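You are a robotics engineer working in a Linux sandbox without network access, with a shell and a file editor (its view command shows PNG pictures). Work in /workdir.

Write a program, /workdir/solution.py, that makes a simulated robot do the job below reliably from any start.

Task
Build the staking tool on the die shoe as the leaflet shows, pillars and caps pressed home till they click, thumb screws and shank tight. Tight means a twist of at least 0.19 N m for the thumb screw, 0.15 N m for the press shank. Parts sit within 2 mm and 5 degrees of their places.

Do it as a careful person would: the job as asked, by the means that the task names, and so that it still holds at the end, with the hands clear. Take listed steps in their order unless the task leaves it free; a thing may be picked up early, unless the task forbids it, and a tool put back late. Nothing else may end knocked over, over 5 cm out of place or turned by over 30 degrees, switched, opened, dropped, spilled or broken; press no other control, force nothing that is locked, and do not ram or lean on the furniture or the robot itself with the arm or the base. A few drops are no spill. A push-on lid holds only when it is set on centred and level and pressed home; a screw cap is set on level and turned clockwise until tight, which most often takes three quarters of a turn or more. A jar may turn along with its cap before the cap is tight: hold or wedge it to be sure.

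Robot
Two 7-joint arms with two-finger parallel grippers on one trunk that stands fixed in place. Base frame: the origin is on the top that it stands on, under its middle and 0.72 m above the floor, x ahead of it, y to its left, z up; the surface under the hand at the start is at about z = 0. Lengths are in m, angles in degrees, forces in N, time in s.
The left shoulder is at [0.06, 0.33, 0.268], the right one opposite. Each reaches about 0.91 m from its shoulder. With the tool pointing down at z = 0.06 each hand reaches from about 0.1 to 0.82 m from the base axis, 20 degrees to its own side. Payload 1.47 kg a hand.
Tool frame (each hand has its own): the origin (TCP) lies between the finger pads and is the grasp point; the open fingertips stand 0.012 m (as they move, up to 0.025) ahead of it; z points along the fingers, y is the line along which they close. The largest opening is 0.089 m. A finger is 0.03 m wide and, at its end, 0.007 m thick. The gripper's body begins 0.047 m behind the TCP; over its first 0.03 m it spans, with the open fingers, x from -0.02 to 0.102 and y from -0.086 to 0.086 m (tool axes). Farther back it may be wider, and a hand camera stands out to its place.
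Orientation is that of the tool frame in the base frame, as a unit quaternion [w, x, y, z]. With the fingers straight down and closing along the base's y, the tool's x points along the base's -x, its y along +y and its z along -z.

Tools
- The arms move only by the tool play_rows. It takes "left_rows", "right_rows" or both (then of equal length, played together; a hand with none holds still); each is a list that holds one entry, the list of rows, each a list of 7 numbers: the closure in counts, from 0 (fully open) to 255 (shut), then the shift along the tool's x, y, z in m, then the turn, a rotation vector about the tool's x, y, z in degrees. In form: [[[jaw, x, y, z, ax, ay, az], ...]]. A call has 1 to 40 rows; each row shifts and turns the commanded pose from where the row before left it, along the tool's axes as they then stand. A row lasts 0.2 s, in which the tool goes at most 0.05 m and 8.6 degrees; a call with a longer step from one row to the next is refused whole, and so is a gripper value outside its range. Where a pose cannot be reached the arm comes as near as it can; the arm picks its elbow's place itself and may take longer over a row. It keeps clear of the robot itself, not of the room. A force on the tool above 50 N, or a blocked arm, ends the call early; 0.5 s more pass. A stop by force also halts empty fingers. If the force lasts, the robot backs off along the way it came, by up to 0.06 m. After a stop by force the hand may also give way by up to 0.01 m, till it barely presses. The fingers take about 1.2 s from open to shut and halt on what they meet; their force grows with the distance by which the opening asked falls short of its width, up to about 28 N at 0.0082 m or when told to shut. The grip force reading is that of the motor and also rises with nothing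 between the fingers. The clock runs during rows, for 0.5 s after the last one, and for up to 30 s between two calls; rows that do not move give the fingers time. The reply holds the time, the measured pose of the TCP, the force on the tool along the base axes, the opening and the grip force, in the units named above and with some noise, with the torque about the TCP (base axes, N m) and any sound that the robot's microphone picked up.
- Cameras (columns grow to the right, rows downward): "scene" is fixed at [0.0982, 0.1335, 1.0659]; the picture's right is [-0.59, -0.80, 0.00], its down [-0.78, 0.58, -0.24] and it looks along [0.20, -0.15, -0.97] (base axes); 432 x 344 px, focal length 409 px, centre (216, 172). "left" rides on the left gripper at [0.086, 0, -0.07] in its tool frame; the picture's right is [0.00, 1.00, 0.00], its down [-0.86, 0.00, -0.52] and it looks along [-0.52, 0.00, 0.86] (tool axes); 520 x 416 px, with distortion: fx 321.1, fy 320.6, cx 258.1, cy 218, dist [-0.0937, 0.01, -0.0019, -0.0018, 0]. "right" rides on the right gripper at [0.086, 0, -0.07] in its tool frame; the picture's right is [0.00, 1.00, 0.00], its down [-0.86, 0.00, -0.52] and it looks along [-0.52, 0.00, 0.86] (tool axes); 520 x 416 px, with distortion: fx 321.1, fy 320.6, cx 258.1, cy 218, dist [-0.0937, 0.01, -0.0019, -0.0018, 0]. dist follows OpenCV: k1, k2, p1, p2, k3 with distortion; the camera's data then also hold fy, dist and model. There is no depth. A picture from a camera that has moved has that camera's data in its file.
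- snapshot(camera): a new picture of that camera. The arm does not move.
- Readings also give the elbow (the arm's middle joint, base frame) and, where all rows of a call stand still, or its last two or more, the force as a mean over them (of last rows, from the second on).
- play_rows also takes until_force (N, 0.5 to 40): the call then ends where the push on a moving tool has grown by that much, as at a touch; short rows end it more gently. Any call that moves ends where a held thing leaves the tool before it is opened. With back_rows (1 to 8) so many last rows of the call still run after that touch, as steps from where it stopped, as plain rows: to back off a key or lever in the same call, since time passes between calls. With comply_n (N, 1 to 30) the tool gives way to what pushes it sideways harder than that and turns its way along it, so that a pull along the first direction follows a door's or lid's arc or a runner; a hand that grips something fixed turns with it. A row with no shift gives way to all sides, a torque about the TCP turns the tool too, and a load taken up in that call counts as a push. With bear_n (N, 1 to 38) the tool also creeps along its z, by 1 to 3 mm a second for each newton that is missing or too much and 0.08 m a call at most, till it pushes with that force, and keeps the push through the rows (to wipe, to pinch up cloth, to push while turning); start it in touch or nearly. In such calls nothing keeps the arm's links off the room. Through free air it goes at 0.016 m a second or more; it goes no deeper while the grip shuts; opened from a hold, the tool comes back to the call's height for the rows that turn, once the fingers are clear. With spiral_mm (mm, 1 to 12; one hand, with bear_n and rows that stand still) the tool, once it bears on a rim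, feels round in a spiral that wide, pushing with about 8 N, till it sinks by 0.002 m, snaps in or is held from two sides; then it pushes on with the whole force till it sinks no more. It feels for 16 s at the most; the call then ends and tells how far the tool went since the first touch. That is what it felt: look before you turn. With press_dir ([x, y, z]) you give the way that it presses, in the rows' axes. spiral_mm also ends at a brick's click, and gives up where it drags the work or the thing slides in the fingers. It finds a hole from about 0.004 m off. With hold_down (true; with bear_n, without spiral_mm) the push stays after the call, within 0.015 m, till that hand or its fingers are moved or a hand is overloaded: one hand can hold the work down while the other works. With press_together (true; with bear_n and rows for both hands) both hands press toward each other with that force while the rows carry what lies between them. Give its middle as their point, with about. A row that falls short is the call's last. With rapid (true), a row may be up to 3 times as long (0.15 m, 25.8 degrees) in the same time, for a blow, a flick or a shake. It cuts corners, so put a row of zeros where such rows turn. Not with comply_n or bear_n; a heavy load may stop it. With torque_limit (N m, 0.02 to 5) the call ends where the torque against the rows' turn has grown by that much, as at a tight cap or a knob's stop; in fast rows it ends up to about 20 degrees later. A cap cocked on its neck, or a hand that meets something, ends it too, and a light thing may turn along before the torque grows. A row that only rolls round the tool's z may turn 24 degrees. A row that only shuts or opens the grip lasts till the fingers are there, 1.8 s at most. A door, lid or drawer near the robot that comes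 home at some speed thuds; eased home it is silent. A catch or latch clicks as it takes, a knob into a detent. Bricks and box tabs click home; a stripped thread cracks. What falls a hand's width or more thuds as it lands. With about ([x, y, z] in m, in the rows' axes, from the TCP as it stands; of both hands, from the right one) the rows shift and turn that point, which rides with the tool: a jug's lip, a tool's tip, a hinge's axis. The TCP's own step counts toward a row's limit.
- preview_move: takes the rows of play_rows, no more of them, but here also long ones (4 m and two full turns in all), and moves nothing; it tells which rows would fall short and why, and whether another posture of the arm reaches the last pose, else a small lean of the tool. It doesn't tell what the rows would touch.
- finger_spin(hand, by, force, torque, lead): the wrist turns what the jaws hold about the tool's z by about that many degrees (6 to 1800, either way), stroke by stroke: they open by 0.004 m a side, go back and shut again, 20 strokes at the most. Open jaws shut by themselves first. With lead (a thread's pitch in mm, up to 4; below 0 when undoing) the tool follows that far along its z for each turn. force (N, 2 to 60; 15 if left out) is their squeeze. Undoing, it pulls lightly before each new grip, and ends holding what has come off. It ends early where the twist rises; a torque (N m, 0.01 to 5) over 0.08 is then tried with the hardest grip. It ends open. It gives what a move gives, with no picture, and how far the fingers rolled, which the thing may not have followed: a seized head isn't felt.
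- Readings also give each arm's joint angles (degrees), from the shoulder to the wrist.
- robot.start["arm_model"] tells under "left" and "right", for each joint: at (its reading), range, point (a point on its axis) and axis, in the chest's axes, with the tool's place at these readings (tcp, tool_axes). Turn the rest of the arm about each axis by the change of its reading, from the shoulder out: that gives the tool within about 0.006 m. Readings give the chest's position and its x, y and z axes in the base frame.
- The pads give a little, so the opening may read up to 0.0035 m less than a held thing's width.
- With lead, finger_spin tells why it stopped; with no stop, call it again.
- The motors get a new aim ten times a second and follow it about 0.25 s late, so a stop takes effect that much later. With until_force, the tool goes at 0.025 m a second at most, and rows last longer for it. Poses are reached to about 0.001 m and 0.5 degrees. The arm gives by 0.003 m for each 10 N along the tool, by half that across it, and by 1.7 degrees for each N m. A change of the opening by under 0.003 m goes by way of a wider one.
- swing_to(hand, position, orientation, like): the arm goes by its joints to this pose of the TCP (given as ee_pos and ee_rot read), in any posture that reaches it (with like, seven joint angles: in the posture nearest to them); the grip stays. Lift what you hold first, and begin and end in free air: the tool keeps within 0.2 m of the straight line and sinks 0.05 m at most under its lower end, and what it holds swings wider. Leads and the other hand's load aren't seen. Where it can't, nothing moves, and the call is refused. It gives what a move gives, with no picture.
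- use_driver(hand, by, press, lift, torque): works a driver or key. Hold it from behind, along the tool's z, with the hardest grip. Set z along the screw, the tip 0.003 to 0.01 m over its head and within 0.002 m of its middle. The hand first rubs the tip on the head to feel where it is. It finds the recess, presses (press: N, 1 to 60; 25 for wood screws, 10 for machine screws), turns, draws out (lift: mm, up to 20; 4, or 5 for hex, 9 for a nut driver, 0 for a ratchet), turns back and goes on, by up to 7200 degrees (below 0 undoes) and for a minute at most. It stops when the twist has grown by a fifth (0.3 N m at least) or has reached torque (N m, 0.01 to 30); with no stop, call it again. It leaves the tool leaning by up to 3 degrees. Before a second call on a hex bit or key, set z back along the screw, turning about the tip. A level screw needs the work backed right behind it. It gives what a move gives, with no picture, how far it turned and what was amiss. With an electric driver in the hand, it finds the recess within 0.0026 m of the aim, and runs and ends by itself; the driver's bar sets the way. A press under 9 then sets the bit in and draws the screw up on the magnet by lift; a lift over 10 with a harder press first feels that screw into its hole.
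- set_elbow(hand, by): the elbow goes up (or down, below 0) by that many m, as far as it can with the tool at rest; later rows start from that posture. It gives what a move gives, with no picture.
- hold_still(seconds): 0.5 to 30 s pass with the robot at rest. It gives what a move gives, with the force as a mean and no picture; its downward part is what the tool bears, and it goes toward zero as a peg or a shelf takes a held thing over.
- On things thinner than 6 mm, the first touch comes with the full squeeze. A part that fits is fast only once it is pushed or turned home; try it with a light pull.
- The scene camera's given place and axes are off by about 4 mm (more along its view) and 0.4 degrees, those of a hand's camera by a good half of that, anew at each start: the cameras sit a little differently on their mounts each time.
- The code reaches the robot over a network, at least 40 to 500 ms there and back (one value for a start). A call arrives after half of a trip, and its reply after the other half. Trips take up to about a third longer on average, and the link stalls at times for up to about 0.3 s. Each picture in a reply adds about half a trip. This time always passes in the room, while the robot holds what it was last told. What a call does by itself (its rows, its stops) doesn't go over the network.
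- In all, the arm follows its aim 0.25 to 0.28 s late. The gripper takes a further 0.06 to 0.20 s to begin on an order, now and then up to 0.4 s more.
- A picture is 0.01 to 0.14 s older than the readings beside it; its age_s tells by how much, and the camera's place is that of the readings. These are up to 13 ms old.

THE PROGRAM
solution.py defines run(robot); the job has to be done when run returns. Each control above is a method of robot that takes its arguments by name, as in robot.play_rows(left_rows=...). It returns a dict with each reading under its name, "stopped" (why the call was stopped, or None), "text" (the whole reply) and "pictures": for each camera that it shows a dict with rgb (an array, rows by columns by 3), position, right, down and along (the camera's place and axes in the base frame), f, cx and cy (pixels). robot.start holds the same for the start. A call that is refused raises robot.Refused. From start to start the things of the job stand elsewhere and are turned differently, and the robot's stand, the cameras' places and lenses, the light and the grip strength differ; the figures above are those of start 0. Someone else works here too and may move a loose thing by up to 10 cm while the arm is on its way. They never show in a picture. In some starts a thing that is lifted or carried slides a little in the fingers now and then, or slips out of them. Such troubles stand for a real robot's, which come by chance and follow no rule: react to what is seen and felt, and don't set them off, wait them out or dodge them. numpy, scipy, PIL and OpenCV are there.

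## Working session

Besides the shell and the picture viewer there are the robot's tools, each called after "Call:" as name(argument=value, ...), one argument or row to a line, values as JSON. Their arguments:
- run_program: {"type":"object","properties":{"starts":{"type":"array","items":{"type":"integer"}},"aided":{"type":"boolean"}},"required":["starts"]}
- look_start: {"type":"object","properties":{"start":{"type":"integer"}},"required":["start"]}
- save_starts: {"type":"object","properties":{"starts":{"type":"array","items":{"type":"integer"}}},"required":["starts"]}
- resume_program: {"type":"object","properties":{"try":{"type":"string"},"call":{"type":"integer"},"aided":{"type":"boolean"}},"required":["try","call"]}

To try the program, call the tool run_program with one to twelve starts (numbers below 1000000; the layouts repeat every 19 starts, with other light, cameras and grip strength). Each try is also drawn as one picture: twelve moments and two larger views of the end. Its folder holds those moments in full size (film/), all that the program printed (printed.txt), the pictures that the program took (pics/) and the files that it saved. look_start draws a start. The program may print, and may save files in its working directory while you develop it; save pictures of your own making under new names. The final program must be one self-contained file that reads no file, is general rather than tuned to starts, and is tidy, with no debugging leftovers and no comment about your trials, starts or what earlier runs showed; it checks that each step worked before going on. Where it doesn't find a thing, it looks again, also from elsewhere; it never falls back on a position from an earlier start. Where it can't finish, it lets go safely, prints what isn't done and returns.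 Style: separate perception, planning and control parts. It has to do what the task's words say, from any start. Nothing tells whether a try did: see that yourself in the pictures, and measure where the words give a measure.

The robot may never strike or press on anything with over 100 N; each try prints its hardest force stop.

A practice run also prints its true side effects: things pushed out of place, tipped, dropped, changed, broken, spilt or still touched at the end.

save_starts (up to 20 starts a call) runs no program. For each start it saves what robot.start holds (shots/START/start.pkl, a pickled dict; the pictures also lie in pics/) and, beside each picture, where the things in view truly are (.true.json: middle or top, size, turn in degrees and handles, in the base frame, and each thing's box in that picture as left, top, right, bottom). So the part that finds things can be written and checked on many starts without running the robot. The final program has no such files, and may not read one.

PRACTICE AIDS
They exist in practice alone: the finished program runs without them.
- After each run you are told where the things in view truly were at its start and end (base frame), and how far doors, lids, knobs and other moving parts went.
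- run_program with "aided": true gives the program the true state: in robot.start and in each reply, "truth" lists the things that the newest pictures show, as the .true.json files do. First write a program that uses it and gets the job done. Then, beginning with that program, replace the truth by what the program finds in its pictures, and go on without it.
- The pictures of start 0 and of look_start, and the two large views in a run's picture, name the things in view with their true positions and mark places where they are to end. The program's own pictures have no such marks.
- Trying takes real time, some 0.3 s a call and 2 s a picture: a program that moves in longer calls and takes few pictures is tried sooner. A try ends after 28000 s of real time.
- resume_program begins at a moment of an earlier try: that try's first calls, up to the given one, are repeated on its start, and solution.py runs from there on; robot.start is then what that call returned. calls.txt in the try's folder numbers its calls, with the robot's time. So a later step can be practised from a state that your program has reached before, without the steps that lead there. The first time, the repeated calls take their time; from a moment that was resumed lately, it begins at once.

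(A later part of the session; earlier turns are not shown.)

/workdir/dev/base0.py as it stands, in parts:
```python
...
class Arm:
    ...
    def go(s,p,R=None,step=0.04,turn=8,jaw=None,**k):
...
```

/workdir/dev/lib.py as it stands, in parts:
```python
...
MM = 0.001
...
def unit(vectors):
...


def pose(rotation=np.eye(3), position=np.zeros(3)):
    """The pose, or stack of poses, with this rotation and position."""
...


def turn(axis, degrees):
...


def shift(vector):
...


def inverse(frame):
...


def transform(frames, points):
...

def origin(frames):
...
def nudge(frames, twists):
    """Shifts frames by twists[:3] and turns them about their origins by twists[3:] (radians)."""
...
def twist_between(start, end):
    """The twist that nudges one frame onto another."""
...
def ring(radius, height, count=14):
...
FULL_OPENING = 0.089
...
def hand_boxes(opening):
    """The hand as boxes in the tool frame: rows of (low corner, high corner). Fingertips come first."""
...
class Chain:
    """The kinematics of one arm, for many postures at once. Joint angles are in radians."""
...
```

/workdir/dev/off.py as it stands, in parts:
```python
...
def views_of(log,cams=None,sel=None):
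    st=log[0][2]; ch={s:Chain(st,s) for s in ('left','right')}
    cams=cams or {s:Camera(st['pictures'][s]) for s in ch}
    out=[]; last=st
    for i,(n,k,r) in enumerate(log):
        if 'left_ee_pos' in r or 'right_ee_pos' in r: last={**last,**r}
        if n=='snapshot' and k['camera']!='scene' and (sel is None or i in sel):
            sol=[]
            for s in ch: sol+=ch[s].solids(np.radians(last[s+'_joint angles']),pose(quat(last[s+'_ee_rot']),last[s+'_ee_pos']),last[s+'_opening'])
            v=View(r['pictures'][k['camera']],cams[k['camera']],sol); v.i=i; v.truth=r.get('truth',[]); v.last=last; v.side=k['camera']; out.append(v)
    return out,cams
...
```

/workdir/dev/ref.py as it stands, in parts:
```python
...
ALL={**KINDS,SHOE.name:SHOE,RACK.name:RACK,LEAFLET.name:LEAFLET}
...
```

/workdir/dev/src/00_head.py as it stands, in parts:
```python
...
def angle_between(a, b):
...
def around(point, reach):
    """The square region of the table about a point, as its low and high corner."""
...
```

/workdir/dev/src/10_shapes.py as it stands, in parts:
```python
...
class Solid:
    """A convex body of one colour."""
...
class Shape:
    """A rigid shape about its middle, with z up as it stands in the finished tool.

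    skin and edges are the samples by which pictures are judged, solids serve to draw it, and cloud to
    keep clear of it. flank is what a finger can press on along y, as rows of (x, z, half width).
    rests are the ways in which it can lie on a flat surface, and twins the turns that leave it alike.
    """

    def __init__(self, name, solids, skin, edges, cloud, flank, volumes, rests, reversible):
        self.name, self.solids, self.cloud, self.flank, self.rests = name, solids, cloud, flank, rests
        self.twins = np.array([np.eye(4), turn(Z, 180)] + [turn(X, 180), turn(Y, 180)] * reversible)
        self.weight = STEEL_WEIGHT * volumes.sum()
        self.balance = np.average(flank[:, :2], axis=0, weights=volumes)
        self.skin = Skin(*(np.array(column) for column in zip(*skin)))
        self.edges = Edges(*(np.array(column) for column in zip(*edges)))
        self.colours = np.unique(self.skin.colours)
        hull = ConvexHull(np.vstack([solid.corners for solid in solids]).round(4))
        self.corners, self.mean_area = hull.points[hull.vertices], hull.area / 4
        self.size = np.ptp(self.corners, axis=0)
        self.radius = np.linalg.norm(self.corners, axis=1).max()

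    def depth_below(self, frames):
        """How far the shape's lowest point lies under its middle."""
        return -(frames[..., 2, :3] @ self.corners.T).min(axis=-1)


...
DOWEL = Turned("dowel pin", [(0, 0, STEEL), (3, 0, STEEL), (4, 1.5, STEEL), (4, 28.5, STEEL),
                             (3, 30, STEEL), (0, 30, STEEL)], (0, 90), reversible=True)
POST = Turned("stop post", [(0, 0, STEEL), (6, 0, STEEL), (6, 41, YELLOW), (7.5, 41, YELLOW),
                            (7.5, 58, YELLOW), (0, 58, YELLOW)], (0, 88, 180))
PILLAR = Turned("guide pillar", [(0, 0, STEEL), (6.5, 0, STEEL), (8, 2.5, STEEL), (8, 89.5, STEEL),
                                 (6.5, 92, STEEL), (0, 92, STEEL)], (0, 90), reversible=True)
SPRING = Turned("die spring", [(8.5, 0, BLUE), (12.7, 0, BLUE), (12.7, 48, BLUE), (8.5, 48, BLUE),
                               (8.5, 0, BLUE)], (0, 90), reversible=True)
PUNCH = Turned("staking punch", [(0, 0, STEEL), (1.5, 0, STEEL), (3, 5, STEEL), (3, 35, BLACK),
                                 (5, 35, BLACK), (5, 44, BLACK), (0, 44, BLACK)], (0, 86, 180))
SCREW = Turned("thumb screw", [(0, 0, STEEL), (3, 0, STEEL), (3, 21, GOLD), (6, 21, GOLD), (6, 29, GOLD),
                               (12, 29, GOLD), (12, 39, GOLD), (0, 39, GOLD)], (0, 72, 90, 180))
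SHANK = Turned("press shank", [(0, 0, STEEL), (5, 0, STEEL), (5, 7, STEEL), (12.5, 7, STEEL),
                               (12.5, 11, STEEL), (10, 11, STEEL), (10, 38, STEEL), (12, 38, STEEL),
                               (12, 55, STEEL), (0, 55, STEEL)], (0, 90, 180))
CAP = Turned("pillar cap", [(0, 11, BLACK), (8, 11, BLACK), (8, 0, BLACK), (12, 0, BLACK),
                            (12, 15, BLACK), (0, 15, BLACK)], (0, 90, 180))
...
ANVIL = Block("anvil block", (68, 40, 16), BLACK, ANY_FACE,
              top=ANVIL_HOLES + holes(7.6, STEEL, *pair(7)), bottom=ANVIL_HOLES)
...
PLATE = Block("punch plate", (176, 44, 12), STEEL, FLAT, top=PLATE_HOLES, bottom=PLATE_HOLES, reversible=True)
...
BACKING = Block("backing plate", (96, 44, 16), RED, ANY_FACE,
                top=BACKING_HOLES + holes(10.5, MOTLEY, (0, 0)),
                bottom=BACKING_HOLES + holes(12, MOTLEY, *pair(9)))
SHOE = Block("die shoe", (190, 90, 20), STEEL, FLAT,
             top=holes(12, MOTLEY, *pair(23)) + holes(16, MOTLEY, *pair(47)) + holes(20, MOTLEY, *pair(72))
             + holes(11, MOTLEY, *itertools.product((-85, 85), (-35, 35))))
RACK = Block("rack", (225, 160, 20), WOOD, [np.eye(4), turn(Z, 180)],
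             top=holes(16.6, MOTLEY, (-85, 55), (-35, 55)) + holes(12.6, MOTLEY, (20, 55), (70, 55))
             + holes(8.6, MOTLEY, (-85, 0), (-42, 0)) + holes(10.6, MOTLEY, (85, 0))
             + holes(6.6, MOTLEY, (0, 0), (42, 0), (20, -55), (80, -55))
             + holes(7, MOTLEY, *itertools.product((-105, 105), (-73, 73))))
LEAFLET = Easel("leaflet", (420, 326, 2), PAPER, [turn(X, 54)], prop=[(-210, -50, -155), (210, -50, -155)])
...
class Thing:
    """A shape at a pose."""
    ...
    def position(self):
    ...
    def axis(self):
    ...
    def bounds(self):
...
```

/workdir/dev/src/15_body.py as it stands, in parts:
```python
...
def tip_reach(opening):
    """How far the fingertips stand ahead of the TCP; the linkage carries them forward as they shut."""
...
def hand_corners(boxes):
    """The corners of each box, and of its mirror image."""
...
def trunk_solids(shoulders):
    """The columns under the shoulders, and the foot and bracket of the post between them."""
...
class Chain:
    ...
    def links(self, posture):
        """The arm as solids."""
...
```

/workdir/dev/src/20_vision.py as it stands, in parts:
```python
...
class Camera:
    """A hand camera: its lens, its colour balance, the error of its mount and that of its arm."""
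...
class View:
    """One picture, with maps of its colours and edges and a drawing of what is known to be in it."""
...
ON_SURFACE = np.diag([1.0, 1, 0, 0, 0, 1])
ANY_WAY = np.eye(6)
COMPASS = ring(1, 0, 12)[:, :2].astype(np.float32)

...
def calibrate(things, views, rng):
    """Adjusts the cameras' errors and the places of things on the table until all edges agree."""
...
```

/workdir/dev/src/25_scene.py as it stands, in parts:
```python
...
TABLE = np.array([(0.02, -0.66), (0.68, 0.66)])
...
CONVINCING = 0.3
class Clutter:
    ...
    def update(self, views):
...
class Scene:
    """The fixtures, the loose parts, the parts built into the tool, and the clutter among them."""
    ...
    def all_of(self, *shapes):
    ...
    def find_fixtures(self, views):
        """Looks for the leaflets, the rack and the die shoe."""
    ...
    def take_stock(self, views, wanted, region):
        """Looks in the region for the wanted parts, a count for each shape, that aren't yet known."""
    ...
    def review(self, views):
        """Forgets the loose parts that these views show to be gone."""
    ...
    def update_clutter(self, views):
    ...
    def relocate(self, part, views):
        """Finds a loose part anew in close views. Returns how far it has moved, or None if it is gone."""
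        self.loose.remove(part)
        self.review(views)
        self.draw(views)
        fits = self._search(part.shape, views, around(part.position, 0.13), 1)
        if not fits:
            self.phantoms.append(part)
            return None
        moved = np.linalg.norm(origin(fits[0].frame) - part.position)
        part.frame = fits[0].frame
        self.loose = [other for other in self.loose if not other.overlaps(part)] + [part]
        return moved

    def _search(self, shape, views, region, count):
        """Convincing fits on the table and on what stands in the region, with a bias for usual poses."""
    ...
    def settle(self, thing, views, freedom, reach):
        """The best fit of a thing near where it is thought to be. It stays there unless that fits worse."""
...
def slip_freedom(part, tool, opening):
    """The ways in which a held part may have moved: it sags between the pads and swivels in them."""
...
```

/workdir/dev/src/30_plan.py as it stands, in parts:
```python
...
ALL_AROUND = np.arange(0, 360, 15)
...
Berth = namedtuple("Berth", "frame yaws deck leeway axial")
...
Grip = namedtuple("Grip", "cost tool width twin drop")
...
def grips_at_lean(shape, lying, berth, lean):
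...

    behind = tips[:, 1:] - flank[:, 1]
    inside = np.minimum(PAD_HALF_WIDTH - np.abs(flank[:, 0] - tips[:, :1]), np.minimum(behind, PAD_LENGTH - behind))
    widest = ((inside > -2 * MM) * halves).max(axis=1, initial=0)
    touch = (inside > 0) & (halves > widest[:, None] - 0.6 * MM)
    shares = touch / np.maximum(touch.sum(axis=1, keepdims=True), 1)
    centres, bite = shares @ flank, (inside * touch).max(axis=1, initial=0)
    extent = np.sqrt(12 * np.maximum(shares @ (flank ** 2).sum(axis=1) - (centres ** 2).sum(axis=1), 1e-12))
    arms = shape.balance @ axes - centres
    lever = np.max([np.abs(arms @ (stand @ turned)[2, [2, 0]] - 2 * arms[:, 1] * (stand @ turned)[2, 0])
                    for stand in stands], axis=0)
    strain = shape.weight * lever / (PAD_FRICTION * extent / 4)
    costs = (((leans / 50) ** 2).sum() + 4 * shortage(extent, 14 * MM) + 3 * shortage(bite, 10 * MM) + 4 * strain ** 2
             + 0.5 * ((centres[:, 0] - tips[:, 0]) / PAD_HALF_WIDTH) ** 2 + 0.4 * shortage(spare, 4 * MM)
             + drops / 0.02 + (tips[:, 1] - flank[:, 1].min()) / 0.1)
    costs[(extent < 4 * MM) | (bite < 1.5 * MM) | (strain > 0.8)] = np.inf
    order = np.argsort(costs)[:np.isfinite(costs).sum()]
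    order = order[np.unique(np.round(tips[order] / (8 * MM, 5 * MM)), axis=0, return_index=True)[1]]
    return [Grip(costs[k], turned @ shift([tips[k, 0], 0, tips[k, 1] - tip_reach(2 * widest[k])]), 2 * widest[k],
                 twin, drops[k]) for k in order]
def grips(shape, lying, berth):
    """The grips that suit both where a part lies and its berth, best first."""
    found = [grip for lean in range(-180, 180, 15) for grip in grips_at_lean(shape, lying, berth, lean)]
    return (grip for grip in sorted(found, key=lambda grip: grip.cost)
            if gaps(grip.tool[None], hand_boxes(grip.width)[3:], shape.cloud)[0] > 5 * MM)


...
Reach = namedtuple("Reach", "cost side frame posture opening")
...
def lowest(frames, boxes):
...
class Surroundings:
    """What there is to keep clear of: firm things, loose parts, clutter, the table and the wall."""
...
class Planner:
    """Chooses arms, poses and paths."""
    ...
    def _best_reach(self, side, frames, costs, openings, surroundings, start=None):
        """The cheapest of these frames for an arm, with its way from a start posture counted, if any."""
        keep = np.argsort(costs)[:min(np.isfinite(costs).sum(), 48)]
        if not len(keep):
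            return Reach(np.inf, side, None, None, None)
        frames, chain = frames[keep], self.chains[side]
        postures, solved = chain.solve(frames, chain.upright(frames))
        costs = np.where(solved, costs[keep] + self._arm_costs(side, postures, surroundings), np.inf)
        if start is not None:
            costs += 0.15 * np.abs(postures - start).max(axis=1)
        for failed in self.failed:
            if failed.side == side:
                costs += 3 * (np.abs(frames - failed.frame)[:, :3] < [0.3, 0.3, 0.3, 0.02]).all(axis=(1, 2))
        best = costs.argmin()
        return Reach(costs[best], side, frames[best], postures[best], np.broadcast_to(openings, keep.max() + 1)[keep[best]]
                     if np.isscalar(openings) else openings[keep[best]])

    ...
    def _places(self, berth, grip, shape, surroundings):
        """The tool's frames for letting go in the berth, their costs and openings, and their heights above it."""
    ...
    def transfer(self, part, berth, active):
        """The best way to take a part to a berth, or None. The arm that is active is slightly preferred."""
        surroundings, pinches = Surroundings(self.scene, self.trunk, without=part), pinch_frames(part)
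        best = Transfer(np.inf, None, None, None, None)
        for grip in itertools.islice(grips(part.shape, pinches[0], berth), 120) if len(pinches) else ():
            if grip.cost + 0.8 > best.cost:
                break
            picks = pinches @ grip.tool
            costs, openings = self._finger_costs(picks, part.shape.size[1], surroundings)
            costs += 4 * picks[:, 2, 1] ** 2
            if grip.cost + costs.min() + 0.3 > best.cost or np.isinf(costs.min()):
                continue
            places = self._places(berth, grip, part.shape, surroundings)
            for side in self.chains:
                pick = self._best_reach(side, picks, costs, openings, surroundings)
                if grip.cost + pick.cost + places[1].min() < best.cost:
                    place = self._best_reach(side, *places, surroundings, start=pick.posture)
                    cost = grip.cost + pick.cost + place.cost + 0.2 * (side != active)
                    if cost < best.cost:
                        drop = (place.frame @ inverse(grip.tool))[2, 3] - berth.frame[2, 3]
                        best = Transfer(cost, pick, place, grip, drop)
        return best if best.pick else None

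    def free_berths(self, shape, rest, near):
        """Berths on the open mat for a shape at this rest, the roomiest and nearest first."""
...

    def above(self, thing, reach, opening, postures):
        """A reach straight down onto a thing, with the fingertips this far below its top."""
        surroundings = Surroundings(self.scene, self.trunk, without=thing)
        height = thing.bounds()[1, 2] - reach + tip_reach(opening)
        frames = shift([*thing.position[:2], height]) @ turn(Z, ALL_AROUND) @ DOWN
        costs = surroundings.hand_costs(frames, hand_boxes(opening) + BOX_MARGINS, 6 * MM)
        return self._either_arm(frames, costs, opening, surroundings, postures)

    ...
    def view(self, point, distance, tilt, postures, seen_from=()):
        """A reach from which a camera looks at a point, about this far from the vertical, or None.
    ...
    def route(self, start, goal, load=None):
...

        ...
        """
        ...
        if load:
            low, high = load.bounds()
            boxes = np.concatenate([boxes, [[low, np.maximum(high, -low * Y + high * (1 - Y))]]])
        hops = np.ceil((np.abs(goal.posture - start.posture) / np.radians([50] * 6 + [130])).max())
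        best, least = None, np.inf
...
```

```bash
cd /workdir; cat > dev/sub.py <<'E'
def sub(path, old, new):
    path='/workdir/dev/src/'+path if '/' not in path else path
    t=open(path).read(); assert t.count(old)==1,(path,t.count(old),old); open(path,'w').write(t.replace(old,new))
def cut(path, start, end, new):
    path='/workdir/dev/src/'+path if '/' not in path else path
    t=open(path).read(); assert t.count(start)==1,(path,t.count(start),start); a=t.index(start); z=t.index(end,a) if end else len(t); open(path,'w').write(t[:a]+new+t[z:])
E
python - <<'E'
import sys; sys.path.insert(0,'dev')
from sub import *
p='30_plan.py'
sub(p,'''    arms = shape.balance @ axes - centres
    lever = np.max([np.abs(arms @ (stand @ turned)[2, [2, 0]] - 2 * arms[:, 1] * (stand @ turned)[2, 0])
                    for stand in stands], axis=0)
''','''    levels = (stands @ turned)[:, 2, [2, 0]] * [1, -1]
    lever = np.abs((shape.balance @ axes - centres) @ levels.T).max(axis=1)
''')
sub(p,'''    return (grip for grip in sorted(found, key=lambda grip: grip.cost)
''','''    if abs(lying[2, 2]) < 0.99:
        found += [grip._replace(tool=grip.tool @ turn(Z, 180)) for grip in found]
    return (grip for grip in sorted(found, key=lambda grip: grip.cost)
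''')
sub(p,'''np.broadcast_to(openings, keep.max() + 1)[keep[best]]
                     if np.isscalar(openings) else openings[keep[best]])''','openings[keep[best]])')
sub(p,'''            low, high = load.bounds()
            boxes = np.concatenate([boxes, [[low, np.maximum(high, -low * Y + high * (1 - Y))]]])
''','''            boxes = np.concatenate([boxes, [load.bounds()]])
''')
sub(p,'berth), 120)','berth), 200)')
sub('25_scene.py','''        fits = self._search(part.shape, views, around(part.position, 0.13), 1)
        if not fits:
''','''        fits = self._search(part.shape, views, around(part.position, 0.13), 1)
        askew = self.settle(Thing(part.shape, fits[0].frame if fits else part.frame), views, ANY_WAY, 4 * MM)
        if askew.quality > CONVINCING and askew.merit > (1.3 * fits[0].merit if fits else 0.4):
            fits = [askew]
        if not fits:
''')
E
cat > dev/src/40_control.py <<'E'



# ==================================================================================================
# Control
# ==================================================================================================

class Mishap(Exception):
    """Something went wrong from which the job may recover."""


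class Dropped(Mishap):
    """The part has left the hand."""


class Link:
    """Passes calls to the robot, and keeps its latest readings and what it has heard."""

    def __init__(self, robot):
        self.robot, self.readings, self.sounds = robot, dict(robot.start), []

    def call(self, control, **arguments):
        try:
            reply = getattr(self.robot, control)(**arguments)
        except self.robot.Refused as refusal:
            raise Mishap(f"the robot refused: {refusal}") from refusal
        self.readings.update(reply)
        self.sounds += (reply.get("heard") or "").replace(",", " ").split()
        return reply


class Arm:
    """One arm with its gripper and camera. It keeps track of the pose that it was last told to take."""

    def __init__(self, link, side):
        self.link, self.side = link, side
        self.chain = Chain(link.readings, side)
        self.camera = Camera(link.readings["pictures"][side])
        self._aim, self._jaw = self._measured(), 0

    def _reading(self, name):
        return self.link.readings[f"{self.side}_{name}"]

    def _measured(self):
        w, x, y, z = self._reading("ee_rot")
        return pose(Rotation.from_quat([x, y, z, w]).as_matrix(), self._reading("ee_pos"))

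    @property
    def frame(self):
        return shift(self.camera.bias) @ self._measured()

    @property
    def aim(self):
        return shift(self.camera.bias) @ self._aim

    @property
    def posture(self):
        return np.radians(self._reading("joint angles"))

    @property
    def opening(self):
        return self._reading("opening")

    @property
    def holding(self):
        return self._jaw == 255 and self.opening > 2 * MM

    def solids(self):
        corners = transform(self.frame, hand_corners(hand_boxes(self.opening)))
        return self.chain.links(self.posture) + [Solid(box) for box in corners]

    def _check(self, reply):
        """Raises if a move was cut short, upon which the arm aims at where it is."""
        if reply["stopped"]:
            self._aim = self._measured()
            raise (Dropped if "left the tool" in reply["stopped"] else Mishap)(reply["stopped"])

    def _play(self, rows, **options):
        return self.link.call("play_rows", **{f"{self.side}_rows": [rows]}, **options)

    def _rows(self, goal, step):
        """The frames along the straight way to a goal, and the rows that lead from one to the next."""
        twist = twist_between(self._aim, shift(-self.camera.bias) @ goal)
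        count = int(1 + max(np.linalg.norm(twist[:3]) / step, np.degrees(np.linalg.norm(twist[3:])) / 6))
        frames = nudge(self._aim, np.linspace(0 * twist, twist, count + 1))
        steps = [twist_between(np.eye(4), inverse(a) @ b) for a, b in zip(frames, frames[1:])]
        return frames, [[self._jaw, *change[:3].tolist(), *np.degrees(change[3:]).tolist()] for change in steps]

    def can_move(self, goal):
        reply = self.link.call("preview_move", **{f"{self.side}_rows": [self._rows(goal, 0.02)[1]]})
        return "fall short" not in reply["text"]

    def move(self, goal, step=0.025, until_force=None):
        """Goes straight to a pose. Returns whether a touch of the given force ended the move early."""
        frames, rows = self._rows(goal, step)
        way = unit(origin(frames[-1]) - origin(frames[0]))
        for first in range(0, len(rows), 40):
            reply = self._play(rows[first:first + 40], **{"until_force": until_force} if until_force else {})
            if "as much as was asked" in (reply["stopped"] or ""):
                nearest = frames[np.linalg.norm(origin(frames) - origin(self._measured()), axis=1).argmin()]
                self._aim = shift(way * (way @ (origin(self._measured()) - origin(nearest)))) @ nearest
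                return True
            self._check(reply)
        self._aim = frames[-1]
        return False

    def rise(self, height):
        self.move(shift(height * Z) @ self.aim)

    def push(self, goal, force, step):
        """Goes on toward a pose while each touch still gives way. Returns whether it ends in touch."""
        while True:
            before = origin(self.aim)
            touched = self.move(goal, step, force)
            if not touched or np.linalg.norm(origin(self.aim) - before) < 0.8 * MM:
                return touched

    def swing(self, reach):
        goal = shift(-self.camera.bias) @ reach.frame
        x, y, z, w = Rotation.from_matrix(goal[:3, :3]).as_quat().tolist()
        self._check(self.link.call("swing_to", hand=self.side, position=origin(goal).tolist(), orientation=[w, x, y, z],
                                   like=np.degrees(reach.posture).tolist()))
        self._aim = goal

    def set_opening(self, opening):
        """Moves the fingers; at 0 they squeeze what is between them."""
        jaw = int(np.clip(round(255 * (1 - opening / FULL_OPENING)), 0, 255))
        if jaw != self._jaw:
            self._jaw = jaw
            self._check(self._play([[jaw, 0, 0, 0, 0, 0, 0]]))

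    def spin(self, degrees, lead, torque):
        """Turns a threaded part between the fingers, which end open. Returns whether it met the torque."""
        reply = self.link.call("finger_spin", hand=self.side, by=degrees, force=25, torque=torque,
                               lead=float(np.sign(degrees) * lead / MM))
        self._aim, self._jaw = self._measured(), int(255 * (1 - self.opening / FULL_OPENING))
        return "twist" in (reply["stopped"] or "")
E
cat > dev/src/50_job.py <<'E'



# ==================================================================================================
# The job
# ==================================================================================================

@dataclass(frozen=True)
class Step:
    """A part's place in the tool, in millimetres along the shoe and above the table.

    foot is where its lower end comes to rest and entry where that first meets its hole or pin. deck is
    the surface around it, and leeway how far above its place it may be let go. A threaded part is
    then screwed down by travel.
    """
    shape: Shape
    offset: float
    foot: float
    entry: float
    deck: float
    leeway: float = 0
    clicks: bool = False
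    lead: float = 0
    travel: float = 0


def both(shape, offset, **place):
    return [Step(shape, side * offset, **place) for side in (-1, 1)]


LOWER_STEPS = [*both(DOWEL, 23, foot=4, entry=20, deck=20, leeway=8),
               Step(ANVIL, 0, foot=20, entry=34, deck=20, leeway=3),
               *both(POST, 47, foot=4, entry=20, deck=20, leeway=8),
               *both(PILLAR, 72, foot=4, entry=20, deck=20, leeway=6, clicks=True),
               *both(SPRING, 72, foot=20, entry=96, deck=20, leeway=40),
               Step(PLATE, 0, foot=68, entry=96, deck=62),
               *both(PUNCH, 7, foot=45, entry=80, deck=80, leeway=20),
               Step(BACKING, 0, foot=80, entry=89, deck=80)]
SCREW_STEPS = both(SCREW, 33, foot=79.4, entry=96, deck=96, leeway=6, lead=1, travel=4.4)
SHANK_STEP = Step(SHANK, 0, foot=96.3, entry=96.3, deck=96, lead=1.5, travel=7.3)
CAP_STEPS = both(CAP, 72, foot=87, entry=96, deck=80, leeway=2, clicks=True)

PARTS = {BACKING: 1, PLATE: 1, SPRING: 2, ANVIL: 1, SCREW: 2, POST: 2, CAP: 2, PILLAR: 2, SHANK: 1, PUNCH: 2, DOWEL: 2}
PECKS = np.vstack([np.zeros(3), ring(1.3 * MM, 0, 6), ring(2.6 * MM, 0, 10)])
TIGHTENING_TORQUE = 0.3
CLICK_FORCE = 32
AWKWARD = 9


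class Unfinished(Exception):
    """The job cannot go on."""


class Workcell:
    """The two arms over the table, of which one works while the other is parked."""

    def __init__(self, robot):
        self.link, self.scene = Link(robot), Scene()
        self.arms = {side: Arm(self.link, side) for side in ("left", "right")}
        self.planner = Planner({side: arm.chain for side, arm in self.arms.items()}, self.scene)
        self.trunk = trunk_solids(arm.chain.shoulder for arm in self.arms.values())
        self.arm = self.arms["left"]

    def postures(self, *sides):
        return {side: self.arms[side].posture for side in sides or self.arms}

    def park(self, arm):
        park = self.planner.parks[arm.side]
        if np.linalg.norm(origin(arm.frame) - origin(park.frame)) > 0.08:
            self._cross(arm, park, None)

    def travel(self, reach, load=None):
        """Brings an arm to the clear air over a pose, and makes it the working one."""
        self.arm = self.arms[reach.side]
        for arm in self.arms.values():
            if arm is not self.arm:
                self.park(arm)
        self._cross(self.arm, reach, load)

    def _cross(self, arm, reach, load):
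        route = self.planner.route(Reach(0, arm.side, arm.aim, arm.posture, arm.opening), reach, load)
        try:
            if not route:
                raise Mishap("there is no clear way")
            if route[0].frame[2, 3] > arm.aim[2, 3] + 2 * MM:
                arm.move(route[0].frame)
            if not load:
                arm.set_opening(reach.opening)
            for stop in route[1:]:
                arm.swing(stop)
            if route[-1].frame[2, 3] > reach.frame[2, 3] + 2 * MM and not arm.can_move(reach.frame):
                raise Mishap("the pose is out of reach")
        except Dropped:
            raise
        except Mishap:
            self.planner.failed.append(reach)
            raise

    def snapshot(self):
        picture = self.link.call("snapshot", camera=self.arm.side)["pictures"][self.arm.side]
        return View(picture, self.arm.camera, self.trunk + [solid for arm in self.arms.values() for solid in arm.solids()])

    def look(self, point, distance, tilt, count=1, sides=()):
        """Up to count views of a point, from different directions."""
        views = []
        for _ in range(count + 2):
            reach = self.planner.view(point, distance, tilt, self.postures(*sides), [origin(view.frame) for view in views])
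            if reach is None:
                break
            try:
                self.travel(reach)
            except Mishap as mishap:
                print(f"No view from there: {mishap}")
                continue
            views.append(self.snapshot())
            if len(views) == count:
                break
        return views

    def scan(self, xs, ys, distance, tilt=0, jitter=0):
        """Views of a grid of points on the table, each by the arm on its side."""
        views = []
        for number, y in enumerate(sorted(ys, reverse=self.arm.side == "left")):
            for x in xs[::(-1) ** number]:
                point = np.array([x, y, 0]) + jitter * self.scene.rng.uniform(-1, 1, 3) * [1, 1, 0]
                for leaflet in self.scene.all_of(LEAFLET):
                    low, high = leaflet.bounds()
                    if low[1] < point[1] < high[1]:
                        point[0] = min(point[0], low[0] - 0.05)
                views += self.look(point, distance, tilt, sides=["left" if y > 0 else "right"])
        return views


class Job:
    """Finds the parts and builds them into the tool, step by step."""

    def __init__(self, robot):
        self.cell = Workcell(robot)
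        self.scene, self.planner = self.cell.scene, self.cell.planner
        self.fitted = {}
        self.load = None
        self.tasks = ([(self.fit, step) for step in LOWER_STEPS + SCREW_STEPS]
                      + [(self.fasten, step) for step in SCREW_STEPS[::-1]]
                      + [(self.fit, SHANK_STEP), (self.fasten, SHANK_STEP)]
                      + [(self.fit, step) for step in CAP_STEPS])

    def run(self):
        try:
            self.explore()
            while self.tasks:
                task, step = self.tasks[0]
                task(step)
                print(f"Done: {task.__name__} the {step.shape.name}")
                self.tasks.pop(0)
        except Unfinished as reason:
            print(f"Stopped: {reason}. Not done: "
                  + ", ".join(f"{task.__name__} the {step.shape.name}" for task, step in self.tasks))
        self.withdraw()

    # ---------------------------------------------------------------------------------------------- finding

    def explore(self):
        """Finds the fixtures from high up, calibrates the cameras on them and takes stock of the parts."""
        for jitter in (0, 0.06, 0.1):
            self.scene.fixtures = []
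            self.scene.find_fixtures(self.cell.scan([0.42], (0.68, 0.36, 0.08, -0.08, -0.42), 0.52, jitter=jitter))
            if self.scene.all_of(SHOE) and self.scene.all_of(LEAFLET):
                break
        else:
            raise Unfinished("the die shoe and the leaflet aren't both in sight")
        views = []
        for side in sorted(self.cell.arms, key=lambda side: side != self.cell.arm.side):
            outward = 1 if side == "left" else -1
            views += self.cell.scan((0.17, 0.36, 0.55), outward * np.array([0.11, 0.33, 0.55]), 0.33)
            views += self.cell.look(self.scene.all_of(SHOE)[0].position, 0.23, 30, count=3, sides=[side])
        self.scene.take_stock(views, {BACKING: 1, PLATE: 1}, TABLE)
        self.scene.calibrate(views)
        self.scene.take_stock(views, PARTS, TABLE)
        self.scene.update_clutter(views)

    def search(self, shape, near=None):
        """Looks for the missing parts of a shape about a point, or else all over the table."""
        if near is None:
            views = self.cell.scan((0.15, 0.35, 0.55), np.linspace(-0.55, 0.55, 6), 0.3, tilt=15, jitter=0.05)
        else:
            views = self.cell.look(near * [1, 1, 0], 0.3, 25, count=3)
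        self.scene.review(views)
        self.scene.take_stock(views, {shape: PARTS[shape]}, TABLE if near is None else around(near, 0.25))
        self.scene.update_clutter(views)

    def locate(self, shape):
        """A loose part of this shape, just seen from close by."""
        shoe, surveys = self.scene.all_of(SHOE)[0], 0
        for _ in range(12):
            known = [part for part in self.scene.loose if part.shape is shape]
            if not known:
                if surveys == 3:
                    break
                if surveys:
                    self.scene.phantoms.clear()
                self.search(shape)
                surveys += 1
                continue
            part = min(known, key=lambda part: np.linalg.norm(part.position - shoe.position))
            views = self.cell.look(part.position, 0.22, 25, count=2)
            moved = self.scene.relocate(part, views)
            if moved is None:
                self.search(shape, part.position)
                continue
            self.scene.update_clutter(views)
            if moved < 0.04:
                return part
        raise Unfinished(f"no {shape.name} is to be found")

    # ---------------------------------------------------------------------------------------------- handling

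    def pick(self, part, plan):
        """Takes a part up, and notes how it sits in the hand."""
        self.cell.travel(plan.pick)
        arm = self.cell.arm
        part.frame = plan.pick.frame @ inverse(plan.grip.tool)
        if arm.move(plan.pick.frame, 5 * MM, until_force=5) and arm.aim[2, 3] > plan.pick.frame[2, 3] + 2 * MM:
            self.planner.failed.append(plan.pick)
            raise Mishap("the hand met something on its way down")
        fit = self.scene.settle(part, [self.cell.snapshot()], ON_SURFACE, 2 * MM)
        if fit.quality < 0.15 or np.linalg.norm(origin(fit.frame) - part.position) > 3.5 * MM:
            raise Mishap("it is no longer between the fingers")
        held = inverse(plan.grip.tool)
        held[[0, 2], 3] = (inverse(arm.frame) @ fit.frame)[[0, 2], 3]
        arm.set_opening(0)
        if not plan.grip.width - 4 * MM < arm.opening < plan.grip.width + 2 * MM:
            arm.set_opening(plan.pick.opening)
            self.planner.failed.append(plan.pick)
            raise Mishap("the fingers didn't close on it as expected")
        self.scene.loose.remove(part)
        self.load = Thing(part.shape, held)

    def carry(self, place, goal, height):
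        """Brings the load this high over a goal frame. Returns the tool's frame that puts it there."""
        self.cell.travel(place, self.load)
        arm = self.cell.arm
        if arm.move(shift(height * Z) @ goal @ inverse(self.load.frame), 5 * MM, until_force=6):
            raise Mishap("it met something on its way down")
        if not arm.holding:
            raise Dropped("the hand is empty")
        part = Thing(self.load.shape, arm.frame @ self.load.frame)
        fit = self.scene.settle(part, [self.cell.snapshot()], slip_freedom(part, arm.frame, arm.opening), 3 * MM)
        self.load.frame = inverse(arm.frame) @ fit.frame
        return goal @ inverse(self.load.frame)

    def let_go(self, opening):
        """Opens the fingers and draws them up clear of the part."""
        arm, top = self.cell.arm, Thing(self.load.shape, self.cell.arm.aim @ self.load.frame).bounds()[1, 2]
        arm.set_opening(opening)
        self.load = None
        arm.rise(top + 0.03 - lowest(arm.aim, hand_boxes(opening)[:1]))

    def set_down(self, place, goal):
        """Puts the load down on the mat."""
        shape = self.load.shape
        tool = self.carry(place, goal, 10 * MM)
        self.cell.arm.move(shift(-4 * MM * Z) @ tool, 1 * MM, until_force=3)
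        self.let_go(place.opening)
        self.scene.loose.append(Thing(shape, goal))

    def restage(self, part):
        """Moves a part to the open mat, upright if the hand can turn it that far, else on its side."""
        for rest in [np.eye(4)] + part.shape.side_rests():
            for berth in itertools.islice(self.planner.free_berths(part.shape, rest, part.position), 2):
                plan = self.planner.transfer(part, berth, self.cell.arm.side)
                if plan:
                    return plan
        return None

    def insert(self, step, home, drop):
        """Feels the load into its place, down to the height for letting go. Returns how high it is then."""
        arm, entry = self.cell.arm, (step.entry - step.foot) * MM
        for peck in PECKS:
            arm.move(shift(peck + (entry + 3 * MM) * Z) @ home)
            arm.push(shift(peck + (drop if drop > MM else -2.5 * MM) * Z) @ home, 6, 2 * MM)
            height = arm.aim[2, 3] - home[2, 3]
            if height < max(entry - 4 * MM, 2.5 * MM):
                return height
            arm.rise(3 * MM)
        raise Mishap("it doesn't go in")

    def press(self, part, force):
        """Presses on a part with the fingertips. Returns how far above its place its top is then."""
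        opening = PILLAR.size[0] + 5 * MM if part.shape is SPRING else 0
        reach = self.planner.above(part, 0, opening, self.cell.postures(self.cell.arm.side))
        if reach is None:
            raise Mishap("it is out of reach")
        self.cell.travel(reach)
        arm = self.cell.arm
        if arm.move(shift(-4 * MM * Z) @ reach.frame, 3 * MM, until_force=4):
            arm.move(shift(-(3 + force / 3) * MM * Z) @ reach.frame, 1 * MM, until_force=force)
        height = arm.frame[2, 3] - reach.frame[2, 3]
        arm.rise(0.03)
        return height

    def recover(self, mishap, shape):
        """Gets the hand free and clear after a mishap, and finds a part that it has lost."""
        print(f"Trouble with the {shape.name}: {mishap}")
        arm, load = self.cell.arm, self.load
        spot = origin(arm.frame)
        for _ in range(3):
            try:
                if self.load and arm.holding:
                    self.put_away()
                elif self.load:
                    self.load = None
                    self.search(shape, spot)
                return
            except Mishap as again:
                print(f"Trouble with the {shape.name}: {again}")
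                spot = origin(arm.frame)
        if self.load:
            self.let_go(arm.opening + 10 * MM)

    def put_away(self):
        """Puts the load down on the open mat, as upright as the present grip allows."""
        found = self.planner.put_down(self.load, self.cell.arm.side, origin(self.cell.arm.frame))
        if found is None:
            raise Mishap("there is no room to put it down")
        self.set_down(found, found.frame @ self.load.frame)

    def withdraw(self):
        for arm in self.cell.arms.values():
            try:
                self.cell.park(arm)
            except Mishap as mishap:
                print(f"The {arm.side} arm stays where it is: {mishap}")

    # ---------------------------------------------------------------------------------------------- the steps

    def berth(self, step):
        host = self.scene.all_of(BACKING if step.lead else SHOE)[0]
        frame = host.frame @ shift(step.offset * MM * X)
        frame[2, 3] = step.foot * MM + step.shape.size[2] / 2
        return Berth(frame, ALL_AROUND if isinstance(step.shape, Turned) else (0, 180), step.deck * MM,
                     step.leeway * MM, axial=step is SHANK_STEP)

    def fit(self, step):
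        """Brings a part to its place and makes sure that it sits there."""
        for _ in range(10):
            try:
                part, berth = self.locate(step.shape), self.berth(step)
                plan = self.planner.transfer(part, berth, self.cell.arm.side)
                if plan is None:
                    plan = self.restage(part)
                    if plan is None:
                        raise Mishap("there is no way to grip it")
                    self.pick(part, plan)
                    self.set_down(plan.place, plan.place.frame @ inverse(plan.grip.tool))
                    continue
                self.pick(part, plan)
                self.mount(step, plan)
                return
            except Mishap as mishap:
                self.recover(mishap, step.shape)
        raise Unfinished(f"the {step.shape.name} doesn't get to its place")

    def mount(self, step, plan):
        """Puts the load in its place, presses it home if need be, and checks it."""
        sounds, arm = self.cell.link.sounds, self.cell.arm
        sounds.clear()
        seat = shift(-plan.drop * Z) @ plan.place.frame @ inverse(plan.grip.tool)
        home = self.carry(plan.place, seat, (step.entry - step.foot + 10) * MM)
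        height = self.insert(step, home, plan.drop)
        if step.lead and abs(self.load.axis[2]) > 0.998:
            arm.spin(180, step.lead * MM, TIGHTENING_TORQUE)
        self.let_go(plan.place.opening)
        part = Thing(step.shape, seat)
        self.scene.built.append(part)
        try:
            seen = self.scene.settle(part, [self.cell.snapshot()], UP_AND_DOWN, 2 * MM)
            sure = abs(height) < 1.5 * MM and seen.quality > CONVINCING and abs(seen.frame[2, 3] - seat[2, 3]) < 1.5 * MM
            if step.clicks and "snap" not in sounds or not sure:
                if abs(self.press(part, CLICK_FORCE if step.clicks else 12)) > 1.7 * MM:
                    raise Mishap("it doesn't sit in its place")
            if step.shape is BACKING:
                self.measure_backing(part)
        except Mishap:
            self.scene.built.remove(part)
            self.scene.loose.append(part)
            raise
        self.fitted[step] = part

    def measure_backing(self, backing):
        """Notes where the backing plate lies, which nothing holds in place until the screws are in."""
        views = self.cell.look(backing.position, 0.15, 25, count=2, sides=[self.cell.arm.side])
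        backing.frame = self.scene.settle(backing, views, ON_SURFACE, 2 * MM).frame

    def fasten(self, step):
        """Screws a threaded part down until it is tight."""
        for _ in range(4):
            try:
                if self.tighten(step):
                    return
                self.scene.built.remove(self.fitted[step])
                self.scene.loose.append(self.fitted.pop(step))
                self.fit(step)
            except Mishap as mishap:
                self.recover(mishap, step.shape)
        raise Unfinished(f"the {step.shape.name} doesn't get tight")

    def tighten(self, step):
        """Turns a part by its head. Returns whether it ends tight and all the way down."""
        part, opening = self.fitted[step], step.shape.size[0] + 12 * MM
        reach = self.planner.above(part, 11 * MM, opening, self.cell.postures(self.cell.arm.side))
        if reach is None:
            raise Mishap("it is out of reach")
        self.cell.travel(reach)
        arm = self.cell.arm
        if arm.move(reach.frame, 4 * MM, until_force=5):
            raise Mishap("the hand met something on its way down")
        tight = False
        for _ in range(4):
            before = arm.frame[2, 3]
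            tight = arm.spin(1800, step.lead * MM, TIGHTENING_TORQUE)
            if tight or before - arm.frame[2, 3] < 0.7 * step.lead * MM:
                break
        arm.set_opening(opening)
        arm.rise(0.04)
        if not tight:
            return False
        part.frame[2, 3] = (step.foot - step.travel) * MM + step.shape.size[2] / 2
        return abs(self.press(part, 5)) < 1.7 * MM


def run(robot):
    Job(robot).run()
E
python - <<'E'
import sys; sys.path.insert(0,'dev')
from sub import *
sub('20_vision.py','ANY_WAY = np.eye(6)\n','UP_AND_DOWN = np.diag([0.2, 0.2, 1, 0, 0, 0])\nANY_WAY = np.eye(6)\n')
sub('10_shapes.py','''    def depth_below(''','''    def side_rests(self):
        """The rests on its side that it can be tipped into about its y axis."""
        return [rest for rest in self.rests if abs(rest[2, 0]) > 0.9][:1]

    def depth_below(''')
sub('30_plan.py','''    def above(self''','''    def put_down(self, load, side, near):
        """A reach for letting go of the load on the open mat, upright if the grip allows, or None."""
        surroundings = Surroundings(self.scene, self.trunk)
        for rest in [np.eye(4)] + load.shape.side_rests():
            for berth, twin in itertools.product(self.free_berths(load.shape, rest, near), load.shape.twins):
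                grip = Grip(0, inverse(load.frame), None, twin, 0)
                reach = self._best_reach(side, *self._places(berth, grip, load.shape, surroundings), surroundings)
                if np.isfinite(reach.cost):
                    return reach
        return None

    def above(self''')
E
python dev/build.py; export OMP_NUM_THREADS=1 OPENBLAS_NUM_THREADS=1; python - <<'E'
import sys,time; sys.path.insert(0,'dev')
t=time.time()
from lib import *
print(time.time()-t)
for s in (DOWEL,POST,PILLAR,SPRING,PUNCH,SCREW,SHANK,CAP,ANVIL,PLATE,BACKING,SHOE,RACK,LEAFLET): print(s.name,len(s.cloud),len(s.flank),round(s.weight,2),s.balance*1000)
E
```

```text
2.6116764545440674
dowel pin 116 29 0.11 [0.00000000e+00 2.37921476e-15]
stop post 250 58 0.59 [0.         2.90148011]
guide pillar 362 93 1.42 [ 0.00000000e+00 -2.37151569e-15]
die spring 476 48 1.87 [ 0.00000000e+00 -2.51671197e-15]
staking punch 161 44 0.13 [0.         5.56367365]
thumb screw 269 39 0.46 [ 0.         10.83098592]
press shank 448 55 1.44 [0.         3.80791863]
pillar cap 250 15 0.52 [0.0000000e+00 1.2189804e-16]
anvil block 688 272 3.35 [0. 0.]
punch plate 1538 528 7.16 [0.00000000e+00 8.90130652e-17]
backing plate 972 384 5.2 [0. 0.]
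die shoe 3062 950 26.33 [ 0.00000000e+00 -1.52375376e-16]
rack 4086 1120 55.44 [ 0.00000000e+00 -3.67635828e-17]
leaflet 5036 210 21.09 [0. 0.]
```

```bash
cd /workdir; cat > tmp/p1.py <<'E'
import sys; sys.path.insert(0,'/workdir/dev')
from ref import *
s=int(sys.argv[1])
start=pickle.load(open(f'shots/{s}/start.pkl','rb'))
chains={k:Chain(start,k) for k in ('left','right')}
scene=Scene()
ts,m=pickle.load(open(f'/workdir/tmp/ref{s}.pkl','rb'))
for n,F in ts:
    (scene.fixtures if n in (SHOE.name,RACK.name) else scene.loose).append(Thing(ALL[n],F)) if n!='leaflet' else 0
shoe=scene.all_of(SHOE)[0]
scene.fixtures.append(Thing(LEAFLET,shift([shoe.position[0]+0.309,shoe.position[1],0.133])@turn(Z,-90)@turn(X,54)))
t=time.time(); P=Planner(chains,scene); print('init',time.time()-t,len(P.trunk),np.degrees(P.parks['left'].posture))
class J: pass
j=J(); j.scene=scene
def lean(F): return angle_between(F[:3,2],-Z)
def show(r): return '%s c%.1f lean%.0f op%.0f q%s'%(r.side[0],r.cost,lean(r.frame),r.opening*1000,np.degrees(r.posture).round().astype(int))
for step in LOWER_STEPS+SCREW_STEPS+[SHANK_STEP]+CAP_STEPS:
    parts=[p for p in scene.loose if p.shape is step.shape]
    b=Job.berth(j,step)
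    if not parts: scene.built.append(Thing(step.shape,b.frame)); print(step.shape.name,'absent'); continue
    part=parts[0]; t=time.time()
    v=P.view(part.position,0.22,25,{k:P.parks[k].posture for k in chains}); tv=time.time()-t; t=time.time()
    plan=P.transfer(part,b,'left'); tp=time.time()-t
    print(step.shape.name,(part.position*1000).round(),'tilt%.0f'%angle_between(part.axis,Z),'tv%.1f tp%.1f'%(tv,tp),'view',v and '%s %.1f'%(v.side,v.cost))
    if plan is None:
        t=time.time(); j.planner=P; j.cell=J(); j.cell.arm=J(); j.cell.arm.side='left'; plan=Job.restage(j,part); print('   RESTAGE',time.time()-t)
    if plan:
        g=plan.grip; tip=transform(g.tool,tip_reach(g.width)*Z[None])[0]
        scene.loose.remove(part)
        t=time.time(); r=P.route(plan.pick,plan.place,Thing(part.shape,inverse(g.tool)))
        print('   cost %.1f grip c%.1f tip%s w%.0f drop%.1f | %s | %s | route %.1fs'%(plan.cost,g.cost,(tip*1000).round(1)[[0,2]],g.width*1000,plan.drop*1000,show(plan.pick),show(plan.place),time.time()-t), r and [round(x.frame[2,3]*1000) for x in r])
    scene.built.append(Thing(step.shape,b.frame))
E
export OMP_NUM_THREADS=1 OPENBLAS_NUM_THREADS=1; python tmp/p1.py 5
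```

```text
init 0.09905004501342773 10124 [-66.62 -14.57  -0.   112.42  -0.01  82.15 -96.62]
dowel pin [383.  88.  15.] tilt0 tv0.6 tp0.2 view left 0.4
   cost 0.8 grip c0.2 tip[0.  1.7] w8 drop6.8 | r c0.1 lean0 op22 q[ 52  26   0 115   0  39  28] | r c0.3 lean0 op22 q[ 65  21   0 121   0  38  20] | route 0.0s [116, 116]
dowel pin [238. 519.  15.] tilt0 tv0.4 tp4.4 view left 0.4
   cost 2.4 grip c1.2 tip[7.4 7.2] w8 drop8.0 | l c0.7 lean30 op22 q[-62   0   0 153  26  53  24] | l c0.5 lean30 op22 q[ 27   2   0 147  15  59  16] | route 0.1s [146, 146, 146]
anvil block [ 286. -343.    8.] tilt0 tv0.3 tp1.0 view left 0.7
   cost 1.7 grip c0.4 tip[ 2.1 -0.3] w40 drop3.0 | r c0.6 lean15 op54 q[ -2  -9   0 164  -3  40  -4] | r c0.4 lean15 op54 q[ 69  34   0  98  -6  62 -18] | route 0.0s [123, 123, 123]
stop post [434. 358.  29.] tilt0 tv0.3 tp0.3 view left 0.3
   cost 0.4 grip c0.1 tip[ 0.  15.2] w15 drop0.0 | l c0.0 lean0 op29 q[ -4  -1   0 148   0  33  -1] | l c0.2 lean0 op29 q[ 48 -14   0 161   0  33   3] | route 0.0s [144, 144, 144]
stop post [193. 507.  29.] tilt0 tv0.3 tp0.8 view left 0.7
   cost 0.9 grip c0.3 tip[ 1.9 16. ] w15 drop0.0 | l c0.4 lean15 op29 q[-53 -19   0 163   0  50   0] | l c0.2 lean15 op29 q[ 32 -14   0 158   1  51   2] | route 0.1s [147, 147, 147]
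guide pillar [373. 484.  50.] tilt0 tv0.2 tp0.3 view left 0.3
   cost 0.4 grip c0.2 tip[ 0.  30.3] w16 drop0.0 | l c0.0 lean0 op30 q[-26 -11   0 151   0  40   4] | l c0.2 lean0 op30 q[ 50 -16   0 156   0  40   5] | route 0.1s [226, 226, 226]
guide pillar [373. 434.  50.] tilt0 tv0.2 tp1.0 view left 0.3
   cost 0.5 grip c0.3 tip[ 2.1 30.9] w16 drop0.0 | l c0.0 lean15 op30 q[-18  -3   0 141  -1  58  -2] | l c0.1 lean15 op30 q[ 25 -22   0 159   3  58   8] | route 0.1s [205, 205]
die spring [115. -59.  24.] tilt0 tv0.3 tp0.2 view right 0.5
   cost 0.4 grip c0.1 tip[ 0.  10.2] w25 drop0.0 | l c0.0 lean0 op39 q[ 82   4   0 145   0  32  -1] | l c0.3 lean0 op39 q[ 50 -11   0 157   0  34 -40] | route 0.1s [184, 184]
die spring [283. -22.  24.] tilt0 tv0.4 tp0.3 view right 0.4
   cost 0.7 grip c0.1 tip[ 0.  10.2] w25 drop0.0 | r c0.0 lean0 op39 q[ 54   2   0 147   0  31   1] | r c0.4 lean0 op39 q[ 69  32   0  98   0  50 -21] | route 0.1s [184, 184]
punch plate [ 368. -108.    6.] tilt0 tv0.4 tp0.5 view right 0.4
   cost 0.6 grip c0.2 tip[ 0.  -3.4] w44 drop-0.0 | r c0.0 lean0 op58 q[ 36   7   0 148   0  25  42] | r c0.2 lean0 op58 q[ 67  20   0 115   0  45 -23] | route 0.1s [151, 151]
staking punch [428. 122.   4.] tilt86 tv0.6 tp2.2 view left 0.4
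   cost 6.9 grip c5.2 tip[-1.6 14.1] w10 drop20.0 | r c0.3 lean11 op24 q[ 53  47   0  80  -4  63 -18] | r c1.2 lean75 op24 q[ 96  31  -2 119 -78  79 149] | route 0.5s [160, 158, 168, 168]
staking punch [401.  26.   4.] tilt86 tv0.5 tp2.1 view left 0.4
   cost 6.6 grip c5.6 tip[5.9 8.7] w10 drop20.0 | l c0.4 lean41 op24 q[  24   18    2  136   73   42 -141] | l c0.6 lean45 op24 q[ 23  10   0 129  16  84  15] | route 0.1s [175, 168, 175]
backing plate [137. 128.   8.] tilt0 tv0.6 tp0.3 view right 0.5
   cost 0.5 grip c0.1 tip[ 0.  -2.8] w44 drop0.0 | r c0.0 lean0 op58 q[ 80  19   0 130   0  31 -28] | r c0.1 lean0 op58 q[ 67  18   0 114   0  48 -23] | route 0.1s [154, 154]
thumb screw [268. 268.   9.] tilt73 tv0.6 tp2.7 view right 0.6
   RESTAGE 9.534862756729126
   cost 4.0 grip c1.5 tip[-3.   3.3] w24 drop0.0 | r c2.1 lean15 op31 q[ 66  52   1  71  12  66 -32] | r c0.2 lean3 op37 q[ 58  46   0  82  -1  54 -17] | route 0.1s [160, 158]
thumb screw [179. 298.  20.] tilt0 tv0.5 tp0.4 view right 1.4
   cost 1.3 grip c0.6 tip[1.7 9.3] w24 drop0.0 | r c0.3 lean15 op37 q[74 48  1 77 16 61 67] | r c0.2 lean15 op37 q[62 27  0 97 15 64 55] | route 0.1s [180, 180]
press shank [397. 575.  28.] tilt0 tv0.3 tp0.1 view left 1.3
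   cost 0.4 grip c0.1 tip[ 0.  13.7] w24 drop0.0 | l c0.0 lean0 op38 q[-36   6   0 140   0  34   5] | l c0.2 lean0 op38 q[ 41 -36   0 160   0  56  -4] | route 0.1s [216, 216, 216]
pillar cap [ 328. -198.    8.] tilt0 tv0.3 tp0.1 view right 0.3
   cost 0.8 grip c0.2 tip[ 0.  -4.2] w24 drop0.0 | l c0.1 lean0 op37 q[63 38  0 98  0 44 -6] | l c0.5 lean0 op37 q[ 50 -17   0 155   0  42 -40] | route 0.1s [178, 178, 178]
pillar cap [345.  87.   8.] tilt0 tv0.6 tp0.2 view left 0.4
   cost 1.1 grip c0.2 tip[ 0.  -4.2] w24 drop0.0 | r c0.1 lean0 op37 q[ 56  25   0 121   0  35  58] | r c0.6 lean0 op37 q[ 69  29   0  96   0  55 -21] | route 0.2s [203, 203]
```

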